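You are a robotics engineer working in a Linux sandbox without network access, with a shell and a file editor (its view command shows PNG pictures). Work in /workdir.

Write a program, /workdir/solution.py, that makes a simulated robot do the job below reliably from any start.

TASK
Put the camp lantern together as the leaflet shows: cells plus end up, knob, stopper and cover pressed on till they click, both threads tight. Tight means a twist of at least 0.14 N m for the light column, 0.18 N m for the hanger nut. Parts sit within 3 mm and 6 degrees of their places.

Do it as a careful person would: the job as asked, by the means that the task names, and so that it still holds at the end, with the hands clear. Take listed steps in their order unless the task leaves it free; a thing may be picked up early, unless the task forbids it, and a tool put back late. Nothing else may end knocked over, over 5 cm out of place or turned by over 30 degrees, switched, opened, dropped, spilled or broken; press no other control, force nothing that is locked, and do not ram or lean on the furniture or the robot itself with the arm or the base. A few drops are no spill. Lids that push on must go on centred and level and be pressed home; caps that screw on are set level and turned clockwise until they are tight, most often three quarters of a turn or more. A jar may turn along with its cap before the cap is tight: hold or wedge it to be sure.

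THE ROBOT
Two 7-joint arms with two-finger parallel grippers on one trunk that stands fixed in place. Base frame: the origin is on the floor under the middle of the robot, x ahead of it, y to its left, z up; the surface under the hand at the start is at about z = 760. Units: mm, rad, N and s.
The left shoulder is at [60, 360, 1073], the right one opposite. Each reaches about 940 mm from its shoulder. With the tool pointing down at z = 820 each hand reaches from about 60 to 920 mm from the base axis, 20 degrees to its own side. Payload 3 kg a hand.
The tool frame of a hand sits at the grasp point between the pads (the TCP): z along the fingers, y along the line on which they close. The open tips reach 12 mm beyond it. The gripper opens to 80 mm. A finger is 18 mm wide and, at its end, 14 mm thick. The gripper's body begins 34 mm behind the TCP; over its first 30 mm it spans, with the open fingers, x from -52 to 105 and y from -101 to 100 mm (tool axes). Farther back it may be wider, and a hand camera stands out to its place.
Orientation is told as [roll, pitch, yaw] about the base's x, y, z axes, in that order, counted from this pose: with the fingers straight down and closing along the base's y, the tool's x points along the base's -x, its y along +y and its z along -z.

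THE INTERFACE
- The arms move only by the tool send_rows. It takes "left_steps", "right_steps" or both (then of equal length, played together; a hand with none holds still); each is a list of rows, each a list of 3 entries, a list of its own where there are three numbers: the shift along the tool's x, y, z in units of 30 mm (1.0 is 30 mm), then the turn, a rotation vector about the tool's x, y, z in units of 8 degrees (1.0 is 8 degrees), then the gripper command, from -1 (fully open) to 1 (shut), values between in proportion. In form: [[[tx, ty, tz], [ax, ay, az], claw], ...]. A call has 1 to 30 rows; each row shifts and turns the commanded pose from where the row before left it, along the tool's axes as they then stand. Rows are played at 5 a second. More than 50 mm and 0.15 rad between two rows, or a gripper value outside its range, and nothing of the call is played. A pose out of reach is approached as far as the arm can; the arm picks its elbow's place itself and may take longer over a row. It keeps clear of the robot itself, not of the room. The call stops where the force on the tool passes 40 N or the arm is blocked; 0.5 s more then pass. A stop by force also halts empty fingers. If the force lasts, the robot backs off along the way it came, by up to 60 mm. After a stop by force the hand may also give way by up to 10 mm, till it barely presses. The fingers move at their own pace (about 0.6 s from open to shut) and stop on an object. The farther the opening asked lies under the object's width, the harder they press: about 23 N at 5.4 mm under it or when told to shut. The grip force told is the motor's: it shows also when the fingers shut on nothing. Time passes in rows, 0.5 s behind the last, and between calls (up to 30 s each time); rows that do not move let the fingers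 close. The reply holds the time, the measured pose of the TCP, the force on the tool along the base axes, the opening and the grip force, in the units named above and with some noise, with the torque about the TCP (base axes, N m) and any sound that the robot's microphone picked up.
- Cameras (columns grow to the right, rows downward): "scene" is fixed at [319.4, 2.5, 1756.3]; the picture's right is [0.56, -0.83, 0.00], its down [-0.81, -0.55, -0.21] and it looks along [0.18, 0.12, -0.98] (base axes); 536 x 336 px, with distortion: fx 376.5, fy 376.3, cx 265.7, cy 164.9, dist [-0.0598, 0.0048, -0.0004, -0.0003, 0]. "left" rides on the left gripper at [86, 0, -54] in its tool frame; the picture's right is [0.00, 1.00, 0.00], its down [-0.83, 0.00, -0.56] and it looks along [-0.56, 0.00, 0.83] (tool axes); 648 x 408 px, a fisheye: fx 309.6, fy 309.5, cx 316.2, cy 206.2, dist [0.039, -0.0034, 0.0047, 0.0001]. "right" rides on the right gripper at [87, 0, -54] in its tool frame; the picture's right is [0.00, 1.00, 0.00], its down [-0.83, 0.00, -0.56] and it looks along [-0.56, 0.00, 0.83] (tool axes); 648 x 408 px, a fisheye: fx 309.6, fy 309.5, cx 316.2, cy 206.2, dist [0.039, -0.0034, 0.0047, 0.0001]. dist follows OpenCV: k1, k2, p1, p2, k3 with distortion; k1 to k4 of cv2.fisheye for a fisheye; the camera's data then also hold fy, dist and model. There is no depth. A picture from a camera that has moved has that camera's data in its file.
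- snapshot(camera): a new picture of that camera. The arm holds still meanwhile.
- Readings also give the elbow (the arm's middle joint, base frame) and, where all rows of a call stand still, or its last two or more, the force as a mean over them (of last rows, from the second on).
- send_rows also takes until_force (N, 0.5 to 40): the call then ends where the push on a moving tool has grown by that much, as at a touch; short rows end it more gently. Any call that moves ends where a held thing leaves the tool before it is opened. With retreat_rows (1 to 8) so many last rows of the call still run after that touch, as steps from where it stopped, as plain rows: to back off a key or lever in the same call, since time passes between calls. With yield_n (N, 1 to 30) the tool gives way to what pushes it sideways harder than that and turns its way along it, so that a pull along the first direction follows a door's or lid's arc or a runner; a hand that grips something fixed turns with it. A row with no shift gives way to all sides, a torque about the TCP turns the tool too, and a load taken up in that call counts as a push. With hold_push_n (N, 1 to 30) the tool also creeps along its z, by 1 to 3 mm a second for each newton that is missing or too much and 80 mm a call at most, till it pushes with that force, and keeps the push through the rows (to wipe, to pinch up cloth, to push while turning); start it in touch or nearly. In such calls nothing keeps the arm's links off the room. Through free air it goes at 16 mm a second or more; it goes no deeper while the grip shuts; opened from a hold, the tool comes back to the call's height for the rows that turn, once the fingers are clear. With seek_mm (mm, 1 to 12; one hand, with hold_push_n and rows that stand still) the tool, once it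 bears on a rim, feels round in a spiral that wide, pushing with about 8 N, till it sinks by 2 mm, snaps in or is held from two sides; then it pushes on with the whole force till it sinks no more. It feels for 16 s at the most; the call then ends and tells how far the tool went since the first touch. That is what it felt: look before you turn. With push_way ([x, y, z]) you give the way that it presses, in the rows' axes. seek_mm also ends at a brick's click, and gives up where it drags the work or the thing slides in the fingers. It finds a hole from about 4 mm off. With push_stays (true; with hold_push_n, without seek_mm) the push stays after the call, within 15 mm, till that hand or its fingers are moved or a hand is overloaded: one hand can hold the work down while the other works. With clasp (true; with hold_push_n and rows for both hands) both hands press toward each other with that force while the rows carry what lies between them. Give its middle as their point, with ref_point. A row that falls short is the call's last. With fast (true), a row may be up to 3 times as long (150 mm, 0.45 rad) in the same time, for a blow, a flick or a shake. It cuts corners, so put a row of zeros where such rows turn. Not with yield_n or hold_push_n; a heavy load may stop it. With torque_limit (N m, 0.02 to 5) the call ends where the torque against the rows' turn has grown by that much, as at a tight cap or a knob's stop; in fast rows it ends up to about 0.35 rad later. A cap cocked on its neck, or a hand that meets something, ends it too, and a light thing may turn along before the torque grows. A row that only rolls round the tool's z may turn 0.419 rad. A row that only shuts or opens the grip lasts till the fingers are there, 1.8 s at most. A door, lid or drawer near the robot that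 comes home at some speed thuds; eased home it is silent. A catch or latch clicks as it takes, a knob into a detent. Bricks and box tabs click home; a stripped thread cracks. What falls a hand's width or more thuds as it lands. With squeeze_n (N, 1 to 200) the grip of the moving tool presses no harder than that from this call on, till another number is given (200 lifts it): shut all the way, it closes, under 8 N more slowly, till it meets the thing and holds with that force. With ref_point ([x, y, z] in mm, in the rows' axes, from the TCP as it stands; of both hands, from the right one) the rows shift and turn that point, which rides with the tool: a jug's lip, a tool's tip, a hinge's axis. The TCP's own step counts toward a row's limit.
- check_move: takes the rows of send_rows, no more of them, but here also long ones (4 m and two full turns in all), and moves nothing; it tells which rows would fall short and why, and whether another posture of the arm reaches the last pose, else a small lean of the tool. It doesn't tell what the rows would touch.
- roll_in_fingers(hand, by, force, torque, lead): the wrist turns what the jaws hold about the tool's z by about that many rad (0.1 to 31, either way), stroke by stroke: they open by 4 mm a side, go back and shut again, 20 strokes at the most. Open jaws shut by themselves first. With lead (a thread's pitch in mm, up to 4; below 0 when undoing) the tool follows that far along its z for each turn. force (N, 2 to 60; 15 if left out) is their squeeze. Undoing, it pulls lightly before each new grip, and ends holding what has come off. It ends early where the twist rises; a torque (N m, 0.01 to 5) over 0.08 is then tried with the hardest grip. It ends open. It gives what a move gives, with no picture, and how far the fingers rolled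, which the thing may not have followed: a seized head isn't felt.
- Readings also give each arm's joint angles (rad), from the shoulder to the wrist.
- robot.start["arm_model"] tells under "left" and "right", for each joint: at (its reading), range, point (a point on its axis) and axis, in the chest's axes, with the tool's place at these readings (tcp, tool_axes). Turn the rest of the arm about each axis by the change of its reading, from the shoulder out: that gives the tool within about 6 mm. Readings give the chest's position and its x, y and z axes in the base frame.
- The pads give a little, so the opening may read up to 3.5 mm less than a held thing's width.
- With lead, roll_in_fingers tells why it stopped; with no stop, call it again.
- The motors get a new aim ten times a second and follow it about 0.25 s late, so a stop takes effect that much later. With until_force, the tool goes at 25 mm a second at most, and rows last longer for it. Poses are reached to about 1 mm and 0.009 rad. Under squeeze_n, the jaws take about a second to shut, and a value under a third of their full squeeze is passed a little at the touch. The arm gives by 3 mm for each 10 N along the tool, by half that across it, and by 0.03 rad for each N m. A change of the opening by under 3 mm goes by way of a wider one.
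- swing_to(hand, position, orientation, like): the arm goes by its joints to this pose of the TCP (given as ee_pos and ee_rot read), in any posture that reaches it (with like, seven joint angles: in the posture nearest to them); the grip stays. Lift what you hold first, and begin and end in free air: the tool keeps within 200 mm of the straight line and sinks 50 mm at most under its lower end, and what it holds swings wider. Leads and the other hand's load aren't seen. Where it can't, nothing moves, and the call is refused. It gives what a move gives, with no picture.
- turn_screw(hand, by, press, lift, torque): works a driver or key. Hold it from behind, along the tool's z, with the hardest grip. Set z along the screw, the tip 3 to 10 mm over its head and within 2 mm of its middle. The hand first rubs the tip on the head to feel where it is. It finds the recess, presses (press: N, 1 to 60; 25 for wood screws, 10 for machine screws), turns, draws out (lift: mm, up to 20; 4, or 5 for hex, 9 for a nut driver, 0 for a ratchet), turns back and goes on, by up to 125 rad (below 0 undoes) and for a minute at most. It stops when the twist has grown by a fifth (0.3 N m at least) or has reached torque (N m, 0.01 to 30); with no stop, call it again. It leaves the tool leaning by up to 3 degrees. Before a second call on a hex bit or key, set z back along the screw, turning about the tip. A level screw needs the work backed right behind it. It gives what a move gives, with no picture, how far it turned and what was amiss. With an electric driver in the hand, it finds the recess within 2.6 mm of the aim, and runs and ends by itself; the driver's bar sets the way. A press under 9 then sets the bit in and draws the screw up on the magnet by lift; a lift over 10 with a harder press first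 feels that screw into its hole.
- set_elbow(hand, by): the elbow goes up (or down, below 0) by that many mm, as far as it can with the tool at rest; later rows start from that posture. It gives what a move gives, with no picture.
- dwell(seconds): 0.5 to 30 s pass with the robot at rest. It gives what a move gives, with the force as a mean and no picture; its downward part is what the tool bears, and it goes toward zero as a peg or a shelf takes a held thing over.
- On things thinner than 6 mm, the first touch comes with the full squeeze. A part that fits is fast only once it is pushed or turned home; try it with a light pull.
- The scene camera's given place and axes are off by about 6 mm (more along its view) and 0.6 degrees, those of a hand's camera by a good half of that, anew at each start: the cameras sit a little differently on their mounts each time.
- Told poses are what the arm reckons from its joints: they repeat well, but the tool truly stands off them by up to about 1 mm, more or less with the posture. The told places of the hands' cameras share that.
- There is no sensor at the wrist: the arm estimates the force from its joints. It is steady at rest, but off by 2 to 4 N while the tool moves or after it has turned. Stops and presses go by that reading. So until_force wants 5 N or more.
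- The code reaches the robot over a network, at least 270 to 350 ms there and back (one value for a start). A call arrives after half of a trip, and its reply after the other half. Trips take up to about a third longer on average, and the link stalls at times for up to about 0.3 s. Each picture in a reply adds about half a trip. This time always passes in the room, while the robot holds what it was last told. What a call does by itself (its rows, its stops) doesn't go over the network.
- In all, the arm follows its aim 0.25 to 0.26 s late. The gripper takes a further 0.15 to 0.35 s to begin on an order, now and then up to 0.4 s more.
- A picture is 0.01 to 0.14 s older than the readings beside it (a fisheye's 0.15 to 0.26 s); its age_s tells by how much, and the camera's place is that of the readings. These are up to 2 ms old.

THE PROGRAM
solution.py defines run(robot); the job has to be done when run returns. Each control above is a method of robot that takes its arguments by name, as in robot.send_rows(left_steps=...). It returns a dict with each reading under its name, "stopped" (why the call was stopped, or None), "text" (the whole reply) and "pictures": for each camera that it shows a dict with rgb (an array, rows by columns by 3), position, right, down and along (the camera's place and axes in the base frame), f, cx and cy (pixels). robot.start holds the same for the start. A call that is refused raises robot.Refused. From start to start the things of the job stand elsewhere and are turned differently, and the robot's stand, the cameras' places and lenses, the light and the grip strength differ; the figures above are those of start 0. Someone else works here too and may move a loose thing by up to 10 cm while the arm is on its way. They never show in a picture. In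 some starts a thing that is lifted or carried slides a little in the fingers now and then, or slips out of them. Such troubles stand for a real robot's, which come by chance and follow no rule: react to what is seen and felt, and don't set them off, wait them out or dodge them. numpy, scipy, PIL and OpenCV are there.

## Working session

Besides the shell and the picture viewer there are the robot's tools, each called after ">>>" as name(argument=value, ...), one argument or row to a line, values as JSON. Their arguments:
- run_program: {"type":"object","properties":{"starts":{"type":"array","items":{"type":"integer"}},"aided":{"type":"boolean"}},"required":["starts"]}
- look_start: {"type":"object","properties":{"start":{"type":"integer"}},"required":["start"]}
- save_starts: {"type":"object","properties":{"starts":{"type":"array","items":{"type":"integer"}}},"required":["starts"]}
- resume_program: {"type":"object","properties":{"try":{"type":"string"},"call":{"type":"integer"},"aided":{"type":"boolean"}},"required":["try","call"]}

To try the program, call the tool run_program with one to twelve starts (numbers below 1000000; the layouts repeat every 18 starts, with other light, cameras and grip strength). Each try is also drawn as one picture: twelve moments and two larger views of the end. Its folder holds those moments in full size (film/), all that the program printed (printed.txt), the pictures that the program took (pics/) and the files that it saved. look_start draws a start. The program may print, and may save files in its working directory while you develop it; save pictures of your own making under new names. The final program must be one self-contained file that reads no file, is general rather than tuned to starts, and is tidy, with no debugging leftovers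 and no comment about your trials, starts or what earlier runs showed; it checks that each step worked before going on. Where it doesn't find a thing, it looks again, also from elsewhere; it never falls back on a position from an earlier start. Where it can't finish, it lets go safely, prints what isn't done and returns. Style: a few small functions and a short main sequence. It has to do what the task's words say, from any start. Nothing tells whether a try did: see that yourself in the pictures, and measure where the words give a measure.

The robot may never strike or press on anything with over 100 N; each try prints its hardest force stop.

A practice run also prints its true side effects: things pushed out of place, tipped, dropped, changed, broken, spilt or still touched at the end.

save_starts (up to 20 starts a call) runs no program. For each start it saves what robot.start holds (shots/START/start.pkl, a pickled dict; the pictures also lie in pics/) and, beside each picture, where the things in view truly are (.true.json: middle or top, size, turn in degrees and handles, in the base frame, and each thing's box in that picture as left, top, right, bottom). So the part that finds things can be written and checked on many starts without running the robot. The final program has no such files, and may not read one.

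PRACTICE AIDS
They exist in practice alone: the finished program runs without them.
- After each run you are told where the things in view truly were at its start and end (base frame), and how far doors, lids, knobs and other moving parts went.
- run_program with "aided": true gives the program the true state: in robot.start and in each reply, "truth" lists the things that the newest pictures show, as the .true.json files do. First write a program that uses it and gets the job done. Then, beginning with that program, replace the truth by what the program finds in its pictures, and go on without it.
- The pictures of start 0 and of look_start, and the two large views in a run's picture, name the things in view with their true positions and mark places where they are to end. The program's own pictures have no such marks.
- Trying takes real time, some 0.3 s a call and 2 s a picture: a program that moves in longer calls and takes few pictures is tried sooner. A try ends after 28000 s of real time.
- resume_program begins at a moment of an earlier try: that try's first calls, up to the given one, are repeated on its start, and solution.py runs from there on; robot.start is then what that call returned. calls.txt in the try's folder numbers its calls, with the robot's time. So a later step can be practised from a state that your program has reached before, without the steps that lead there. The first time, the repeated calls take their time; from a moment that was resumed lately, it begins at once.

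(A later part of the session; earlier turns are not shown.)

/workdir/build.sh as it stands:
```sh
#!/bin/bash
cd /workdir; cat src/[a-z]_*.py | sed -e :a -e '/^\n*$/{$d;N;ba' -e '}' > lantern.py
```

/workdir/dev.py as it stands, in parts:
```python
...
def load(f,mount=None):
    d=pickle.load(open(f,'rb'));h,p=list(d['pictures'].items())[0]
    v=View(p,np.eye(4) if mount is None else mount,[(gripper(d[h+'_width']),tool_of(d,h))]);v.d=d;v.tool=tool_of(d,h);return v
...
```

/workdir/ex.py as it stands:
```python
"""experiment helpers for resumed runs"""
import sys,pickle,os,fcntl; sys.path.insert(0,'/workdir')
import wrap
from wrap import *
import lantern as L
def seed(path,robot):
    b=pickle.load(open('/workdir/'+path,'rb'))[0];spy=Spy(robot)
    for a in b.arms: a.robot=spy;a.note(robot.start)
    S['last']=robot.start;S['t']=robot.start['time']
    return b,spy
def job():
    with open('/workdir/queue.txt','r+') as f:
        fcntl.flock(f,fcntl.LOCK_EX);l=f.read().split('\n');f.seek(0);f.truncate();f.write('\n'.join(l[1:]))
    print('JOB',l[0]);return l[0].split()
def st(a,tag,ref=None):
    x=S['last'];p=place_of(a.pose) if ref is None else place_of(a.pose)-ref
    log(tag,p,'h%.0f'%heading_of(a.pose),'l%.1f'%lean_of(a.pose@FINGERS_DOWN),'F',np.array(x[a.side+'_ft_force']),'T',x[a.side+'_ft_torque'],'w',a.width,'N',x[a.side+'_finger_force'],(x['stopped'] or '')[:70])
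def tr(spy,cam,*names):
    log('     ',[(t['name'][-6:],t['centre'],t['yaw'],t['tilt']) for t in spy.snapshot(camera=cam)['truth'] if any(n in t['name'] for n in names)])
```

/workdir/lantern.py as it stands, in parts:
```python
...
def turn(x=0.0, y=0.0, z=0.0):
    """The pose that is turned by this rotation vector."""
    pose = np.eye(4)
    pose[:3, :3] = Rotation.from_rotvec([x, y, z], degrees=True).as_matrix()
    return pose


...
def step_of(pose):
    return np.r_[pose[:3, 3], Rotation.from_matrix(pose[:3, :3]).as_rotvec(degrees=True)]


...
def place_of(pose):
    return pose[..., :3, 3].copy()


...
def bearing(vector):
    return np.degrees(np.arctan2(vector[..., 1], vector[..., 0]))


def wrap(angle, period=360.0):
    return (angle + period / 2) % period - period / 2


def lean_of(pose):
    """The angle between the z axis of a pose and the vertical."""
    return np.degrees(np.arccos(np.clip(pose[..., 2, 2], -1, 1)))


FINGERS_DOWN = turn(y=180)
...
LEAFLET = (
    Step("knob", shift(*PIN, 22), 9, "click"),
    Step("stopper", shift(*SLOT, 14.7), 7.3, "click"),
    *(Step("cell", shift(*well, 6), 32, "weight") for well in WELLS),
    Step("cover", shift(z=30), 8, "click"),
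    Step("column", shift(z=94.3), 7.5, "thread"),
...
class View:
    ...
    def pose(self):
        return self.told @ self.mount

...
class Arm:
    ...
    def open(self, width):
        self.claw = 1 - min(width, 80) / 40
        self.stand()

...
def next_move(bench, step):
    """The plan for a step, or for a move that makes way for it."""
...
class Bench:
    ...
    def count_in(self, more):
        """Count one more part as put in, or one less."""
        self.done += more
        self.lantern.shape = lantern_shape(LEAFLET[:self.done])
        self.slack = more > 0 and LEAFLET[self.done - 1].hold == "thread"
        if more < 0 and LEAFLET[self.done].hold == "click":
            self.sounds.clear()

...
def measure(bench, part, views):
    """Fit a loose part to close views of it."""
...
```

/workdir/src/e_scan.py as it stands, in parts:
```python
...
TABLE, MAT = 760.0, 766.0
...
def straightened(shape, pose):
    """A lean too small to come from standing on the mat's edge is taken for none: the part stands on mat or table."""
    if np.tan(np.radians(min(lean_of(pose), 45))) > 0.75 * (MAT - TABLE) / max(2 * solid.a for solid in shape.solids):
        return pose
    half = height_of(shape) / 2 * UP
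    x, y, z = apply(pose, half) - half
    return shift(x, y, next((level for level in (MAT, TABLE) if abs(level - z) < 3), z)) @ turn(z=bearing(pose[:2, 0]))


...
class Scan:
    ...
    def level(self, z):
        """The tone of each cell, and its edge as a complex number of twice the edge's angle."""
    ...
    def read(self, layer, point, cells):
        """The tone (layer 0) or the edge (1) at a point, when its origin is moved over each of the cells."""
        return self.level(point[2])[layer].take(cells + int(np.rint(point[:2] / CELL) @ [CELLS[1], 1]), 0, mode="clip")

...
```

View /workdir/v/a.png

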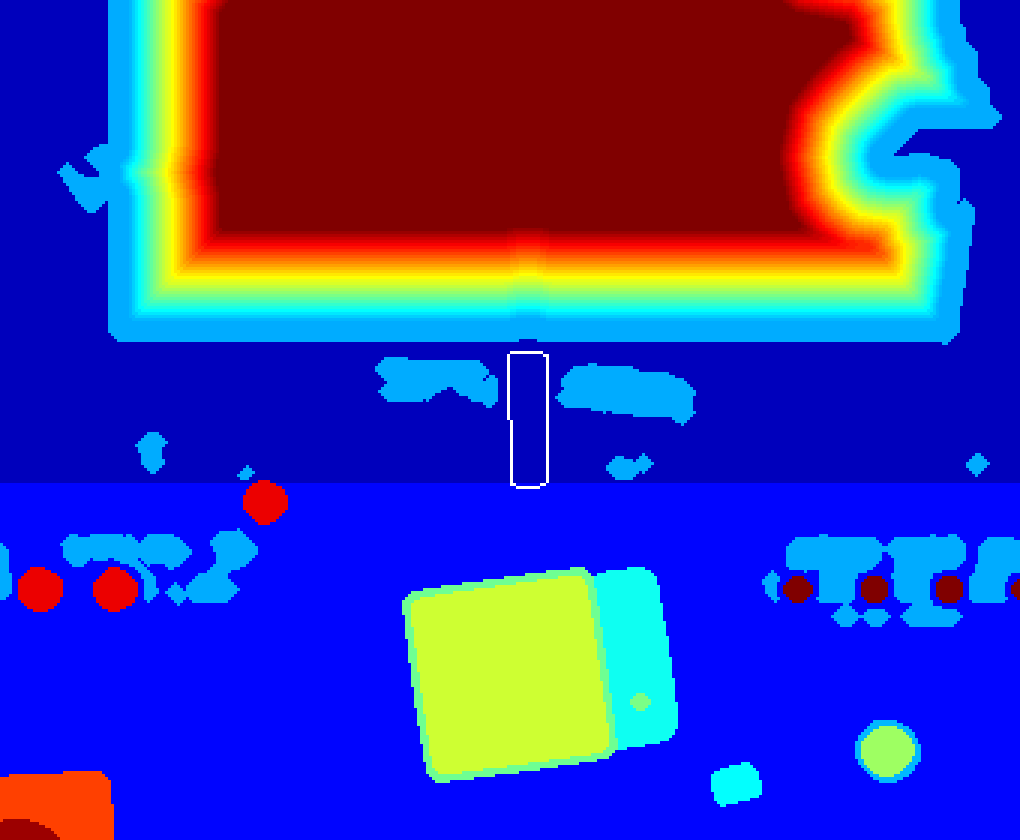

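```bash
cd /workdir; python - <<'E'
def sub(f,a,b,n=1):
    s=open(f).read();assert s.count(a)>=1,(f,a);open(f,'w').write(s.replace(a,b) if n==0 else s.replace(a,b,n))
sub('src/e_scan.py','''    """A lean too small to come from standing on the mat's edge is taken for none: the part stands on mat or table."""
    if np.tan(np.radians(min(lean_of(pose), 45))) > 0.75 * (MAT - TABLE) / max(2 * solid.a for solid in shape.solids):
        return pose
''','''    """A lean too small to come from standing on the mat's edge is taken for none: the part stands on mat or table.
    Of a round part that does lean, the y axis is taken to be level."""
    if np.tan(np.radians(min(lean_of(pose), 45))) > 0.75 * (MAT - TABLE) / max(2 * solid.a for solid in shape.solids):
        return pose @ turn(z=bearing(-pose[2, :2]) * all(solid.a == solid.r for solid in shape.solids))
''')
E
./build.sh; cat > t9.py <<'E'
from dev import *
import wrap,time,itertools
wrap.dump=lambda *a:0
for f in ('runs/034_start21/d0044_around_cell.pkl','runs/034_start33/d0044_around_cell.pkl','runs/034_start25/d0044_around_stopper.pkl'):
  for close in (0,1):
    b,p,vs=pickle.load(open(f,'rb'))
    p.pose=straightened(p.shape,p.pose);print(p.pose[2,:3])
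    if close: L.measure(b,p,vs)
    if p.name=='cell':
        b.loose=[q for q in b.loose if q is p or q.name not in('cell','knob','stopper')];b.count_in(5)
    else: b.loose=[q for q in b.loose if q.name!='knob'];b.count_in(1)
    for k in range(4):
        plan=L.next_move(b,LEAFLET[b.done]);print('      grip',step_of(plan.grip).round(),'tool lean %.0f -> %.0f'%(lean_of(plan.part.pose@plan.grip@FINGERS_DOWN),lean_of(plan.goal@plan.grip@FINGERS_DOWN)))
        if norm(place_of(plan.goal-b.lantern.pose@LEAFLET[b.done].seat))<1: break
        plan.part.pose=straightened(plan.part.shape,plan.goal)
E
python t9.py
```

```text
[-1.  -0.  -0.2]
[0 0s] === step 5 cell: cell [754.2 102.5 783.3] y1.3 l98.8 left tilt 90 -> [ 451.8 -102.8  774.9] y180.0 l90.0 cost 11.2 (3s)
      grip [-8.  0. 45.  0. 90.  0.] tool lean 9 -> 0
[0 0s] === step 5 cell: cell [ 451.8 -102.8  774.9] y180.0 l90.0 left tilt 48 -> [ 419.2 -102.8  766. ] y0.0 l0.0 cost 6.0 (1s)
      grip [-10.   0.  67.   0. 132.   0.] tool lean 42 -> 48
[0 0s] === step 5 cell: cell [ 419.2 -102.8  766. ] y0.0 l0.0 left tilt 0 -> [622.1  93.3 772. ] y38.0 l0.0 cost 0.7 (0s)
      grip [  0.   0.  58. 178.  23.  -0.] tool lean 0 -> 0
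[-1.  -0.  -0.2]
[0 0s]   measure cell [695.9 101.6 768.1] y1.1 l74.7 moved [   6.    -0.4   60.  -178.6   -0.    10.1] ev 0.25 
[0 0s] === step 5 cell: cell [695.9 101.6 768.1] y1.1 l74.7 left tilt 75 -> [ 451.8 -102.8  774.9] y180.0 l90.0 cost 11.6 (4s)
      grip [-14.   0.  62.   0. 105.   0.] tool lean 0 -> 15
[0 0s] === step 5 cell: cell [ 451.8 -102.8  774.9] y180.0 l90.0 left tilt 48 -> [ 419.2 -102.8  766. ] y0.0 l0.0 cost 6.0 (1s)
      grip [-10.   0.  67.   0. 132.   0.] tool lean 42 -> 48
[0 0s] === step 5 cell: cell [ 419.2 -102.8  766. ] y0.0 l0.0 left tilt 0 -> [622.1  93.3 772. ] y38.0 l0.0 cost 0.7 (0s)
      grip [  0.   0.  58. 178.  23.  -0.] tool lean 0 -> 0
[-1.   0.  -0.2]
[0 0s] === step 5 cell: cell [754.7 102.9 783.6] y0.7 l101.7 left tilt 90 -> [554.2 222.2 774.9] y-90.0 l90.0 cost 11.2 (2s)
      grip [-8.  0. 45.  0. 90.  0.] tool lean 12 -> 0
[0 0s] === step 5 cell: cell [554.2 222.2 774.9] y-90.0 l90.0 left tilt 48 -> [554.2 189.8 766. ] y-90.0 l0.0 cost 6.0 (0s)
      grip [-10.   0.  67.   0. 132.   0.] tool lean 42 -> 48
[0 0s] === step 5 cell: cell [554.2 189.8 766. ] y-90.0 l0.0 left tilt 0 -> [642.5  37.1 772. ] y-148.9 l0.0 cost 0.6 (0s)
      grip [  0.   0.  58.   0. 180.   0.] tool lean 0 -> 0
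[-1.   0.  -0.2]
[0 0s]   measure cell [692.2 102.4 768.7] y0.7 l76.7 moved [   2.    -0.3   64.2 -179.4   -0.     2.5] ev 0.23 
[0 0s] === step 5 cell: cell [692.2 102.4 768.7] y0.7 l76.7 left tilt 75 -> [554.2 222.2 774.9] y-90.0 l90.0 cost 11.6 (2s)
      grip [-11.   0.  18.   0. 105.   0.] tool lean 2 -> 15
[0 0s] === step 5 cell: cell [554.2 222.2 774.9] y-90.0 l90.0 left tilt 48 -> [554.2 189.8 766. ] y-90.0 l0.0 cost 6.0 (0s)
      grip [-10.   0.  67.   0. 132.   0.] tool lean 42 -> 48
[0 0s] === step 5 cell: cell [554.2 189.8 766. ] y-90.0 l0.0 left tilt 0 -> [642.5  37.1 772. ] y-148.9 l0.0 cost 0.6 (0s)
      grip [  0.   0.  58.   0. 180.   0.] tool lean 0 -> 0
[0. 0. 1.]
[0 0s] === step 1 stopper: stopper [346.8 185.  760. ] y162.7 l0.0 left tilt 10 -> [572.9 167.2 780.7] y-172.2 l0.0 cost 5.0 (0s)
      grip [   0.    1.   24.  122. -122.   11.] tool lean 10 -> 10
[0. 0. 1.]
[0 0s]   measure stopper [357.  179.3 770.8] y15.9 l91.2 moved [-11.4   2.4  10.8   4.1  91.2  -5.6] ev 0.24 
[0 0s] === step 1 stopper: stopper [357.  179.3 770.8] y15.9 l91.2 left tilt 60 -> [396.7 353.2 767.2] y45.0 l12.0 cost 15.3 (10s)
      grip [-12.   0.  28. 156.  -0.  90.] tool lean 31 -> 48
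[0 0s] === step 1 stopper: stopper [398.2 354.8 766. ] y45.0 l0.0 left tilt 0 -> [396.8 110.2 766. ] y0.0 l0.0 cost 8.8 (1s)
      grip [  0.   0.  21.   0. 180.   0.] tool lean 0 -> 0
[0 0s] === step 1 stopper: stopper [396.8 110.2 766. ] y0.0 l0.0 right tilt 0 -> [572.9 167.2 780.7] y7.8 l0.0 cost 4.7 (0s)
      grip [   0.    0.   21. -127.  127.    0.] tool lean 0 -> 0
```

```bash
cd /workdir && ls && cat build.sh && cat wrap.py && wc -l src/* && cat solution.py
```

```text
__pycache__
build.sh
det.py
det.sh
dev.py
ex.py
exp.py
found
lantern.py
lib0.py
m0left.pkl
m1.py
m2.py
m3.py
m4.py
m5.py
mont.py
mounts.pkl
o1.txt
o2.txt
pics
queue.txt
runs
shots
solution.py
solution_cap.py
src
src_bak1
start0
survey.txt
t1.py
t2.py
t3.py
t4.py
t5.py
t6.py
t7.py
t8.py
t9.py
v
vis0.py
wrap.py
#!/bin/bash
cd /workdir; cat src/[a-z]_*.py | sed -e :a -e '/^\n*$/{$d;N;ba' -e '}' > lantern.py
"""dev wrapper: logs what lantern.py does"""
import sys,time,pickle,os,functools,copy; sys.path.insert(0,'/workdir')
import numpy as np
import lantern as L
from lantern import *
np.set_printoptions(suppress=True,precision=1,linewidth=200)
NAMES={'lantern base':'base','purple cell':'cell','frosted globe':'globe','guard rod':'rod','lantern roof':'roof','dimmer knob':'knob','port stopper':'stopper','battery cover':'cover','light column':'column','hanger nut':'nut'}
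S=dict(t=0,n=0,truth=[],dump=0,text='')
def pp(T): return f'{np.round(T[:3,3],1)} y{bearing(T[:2,0]):.1f} l{lean_of(T):.1f}'
def log(*a): print(f'[{S["n"]} {S["t"]:.0f}s]',*a,flush=True)
class Spy:
    def __init__(s,r): s.r=r;s.start=r.start;s.Refused=r.Refused
    def __getattr__(s,k):
        def call(**kw):
            x=getattr(s.r,k)(**kw);S['n']+=1;S['t']=x.get('time',S['t'])
            if k=='snapshot': S['truth']=x.get('truth',[])
            else: S['text']=x['text'];S['last']=x
            if x.get('heard'): log('   HEARD',x['heard'])
            if x.get('stopped') and 'until_force' not in kw: log('   STOPPED',x['stopped'])
            if 'out of reach' in x['text']: log('   OUT OF REACH')
            return x
        return call
def true_of(part):
    c=[t for t in S['truth'] if NAMES.get(t['name'])==part.name]
    if not c: return ''
    m=apply(part.pose,[0,-16,19]) if part.name=='base' else apply(part.pose,[0,0,17]) if part.name=='nut' else part.middle
    t=min(c,key=lambda t:norm(t['centre']-m));return f'| err {m-t["centre"]} yaw {t["yaw"]} tilt {t["tilt"]}'
def dump(tag,*things):
    S['dump']+=1;pickle.dump(things,open(f'd{S["n"]:04d}_{tag}.pkl','wb'))
def _get(v): d=dict(v.__dict__);d['rgb']=v.rgb.astype(np.uint8);return d
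def _set(v,d): v.__dict__.update(d);v.rgb=v.rgb.astype(np.float32)
View.__getstate__=_get;View.__setstate__=_set
def _aget(a): d=dict(a.__dict__);d['robot']=None;return d
Arm.__getstate__=_aget
def _bget(b):
    d=dict(b.__dict__);d['ground']=(d['ground']-700).clip(0,255).astype(np.uint8);return d
def _bset(b,d): b.__dict__.update(d);b.ground=b.ground.astype(np.float32)+700
Bench.__getstate__=_bget;Bench.__setstate__=_bset
def hook(name,before=None,after=None):
    f=getattr(L,name)
    @functools.wraps(f)
    def g(*a,**k):
        t0=time.process_time();x=before(*a,**k) if before else None
        r=f(*a,**k)
        if after: after(r,x,time.process_time()-t0,*a,**k)
        return r
    setattr(L,name,g)
last={}
hook('evidence',after=lambda r,x,t,*a,**k:last.update(ev=r))
hook('refit',after=lambda r,x,t,*a,**k:last.update(fit=r))
hook('fit_mount',after=lambda r,x,t,sh,p,vs:log('mount',step_of(vs[0].mount).round(2).tolist(),'support %.2f'%r.support,len(vs)))
def stock(r,x,t,b,vs,names):
    log('stock',r,'%.0fs cpu'%t)
    if 'rod' in names:
        dump('stock',b,vs)
        for p in b.parts(): print('      ',p.name,pp(p.pose),'%.2f'%getattr(p,'rated',0))
hook('take_stock',after=stock)
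_find=Scan.find
def find(s,*a):
    r=_find(s,*a)
    for q,p in r: p.rated=q
    return r
Scan.find=find
hook('plan_drawing',after=lambda r,x,t,b:log('drawing',r.arm and (r.arm.side,pp(r.goal)),'%.1f'%r.cost))
def nm(r,x,t,b,step):
    log(f'=== step {b.done} {step.name}: {r.part.name} {pp(r.part.pose)} {r.arm.side} tilt {lean_of(r.grip@FINGERS_DOWN):.0f} -> {pp(r.goal)} cost {r.cost:.1f} ({t:.0f}s)');dump('plan',b)
hook('next_move',after=nm)
def mb(b,p,vs): dump('measure_'+p.name,b,p,vs);return p.pose.copy()
hook('measure',mb,lambda r,x,t,b,p,vs:log('  measure',p.name,pp(p.pose),'moved',step_of(inv(x)@p.pose),'ev %.2f'%last['ev'],true_of(p)))
def tb(b,vs): dump('track',b,vs);return b.lantern.pose.copy()
hook('track',tb,lambda r,x,t,b,vs:log('  track',pp(b.lantern.pose),'moved',step_of(inv(x)@b.lantern.pose),'sup %.2f'%last['fit'].support,true_of(b.lantern)))
def hb(b,a,v): dump('hold_'+a.part.name,b,a,v);return a.held.copy()
def ha(r,x,t,b,a,v):
    q=Part(a.part.name,a.part.shape,a.pose@a.held)
    log('  hold',a.part.name,'tip moved',(a.held-x)[:3,3],'turn',step_of(a.held@inv(x))[3:],'sup %.2f'%last['fit'].support,'w',a.width,true_of(q))
hook('check_hold',hb,ha)
hook('line_up',after=lambda r,x,t,a,seat,h:log('  lined',offset(a,seat)))
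_feel=Arm.feel
def feel(a,goal,force,stride=5.0):
    r=_feel(a,goal,force,stride);log('  feel',force,'free' if r else 'TOUCH','short',(a.pose-goal)[:3,3],'F',np.array(S['last'][a.side+'_ft_force']));return r
Arm.feel=feel
hook('click',after=lambda r,x,t,b,a,*k:log('  click',r,'push',a.push))
hook('mean_twist',after=lambda r,x,t,a:log('  twist %.3f'%r,'wrist %.0f'%a.wrist,'N',S['last'][a.side+'_finger_force'],'push',a.push))
def ib(b,a,v): dump('inspect',b,a,v);return LEAFLET[b.done-1]
def ia(r,step,t,b,a,v):
    q=Part(step.name,SHAPES[step.name],b.lantern.pose@step.seat@shift(z=r))
    log('  inspect',step.name,'height %.1f'%r,'ev %.2f'%last['ev'],'sup %.2f'%last['fit'].support,true_of(q))
hook('inspect',ib,ia)
def sb(b): log('=== screw');dump('screw',b)
hook('screw',sb)
def pb(b): log('=== press_home');dump('press',b)
hook('press_home',pb)
def run(robot): L.run(Spy(robot));log('end')
   81 src/a_head.py
  194 src/b_shapes.py
  160 src/c_view.py
  120 src/d_arm.py
  220 src/e_scan.py
  196 src/f_plan.py
  202 src/g_bench.py
  231 src/h_work.py
   66 src/i_main.py
 1470 total
import sys; sys.path.insert(0,'/workdir')
from ex import *
def run(robot):
    r=Spy(robot);b=Bench(r)
    L.survey(b)
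    tru=[t for t in r.snapshot(camera='scene')['truth']]+robot.start['truth']
    odd=[]
    for t in tru:
        n=NAMES.get(t['name'])
        if n and t['tilt']>3:
            p=min((p for p in b.loose if p.name==n),key=lambda p:norm(p.middle-t['centre']))
            if p not in odd: odd.append(p);log('ODD',t,pp(p.pose))
    if not odd: odd=[p for p in b.loose if lean_of(p.pose)>3]
    def around(p,tag):
        a=min(b.arms,key=lambda a:norm(a.shoulder-p.middle));vs=[]
        h0=bearing(p.pose[:2,2]) if not p.upright else a.easy_heading(p.middle)
        for h,pitch in ((0,-24),(180,-24),(0,0),(65,0),(-65,0)):
            vs+=L.peek(b,a,p.middle,[h0+h,h0+h+25,h0+h-25],pitch,subject=p)
        dump('around_'+tag,b,p,vs)
    for p in odd:
        try:
            if p.name in('cell','stopper'): around(p,p.name)
            if p.name=='stopper': continue
            for k in range(3):
                plans=L.plans_aside(b,p,[place_of(b.lantern.pose)])
                if p.name=='cell' and k==0:
                    for q in b.loose:
                        if q.name=='cell' and q is not p: q.name='rod'
                    plan=L.next_move(b,LEAFLET[2])
                else: plan=plans[0]
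                log('PLAN',plan.arm.side,pp(plan.goal),lean_of(plan.grip@FINGERS_DOWN),plan.cost)
                if L.take(b,plan):
                    L.measure(b,p,[L.set_down(b,plan.arm,plan.goal)])
                    if p.name=='cell': around(p,p.name)
                    if lean_of(p.pose)<3: break
        except Trouble as e:
            log('TROUBLE',e);L.back_off(b)
    L.back_off(b)
```

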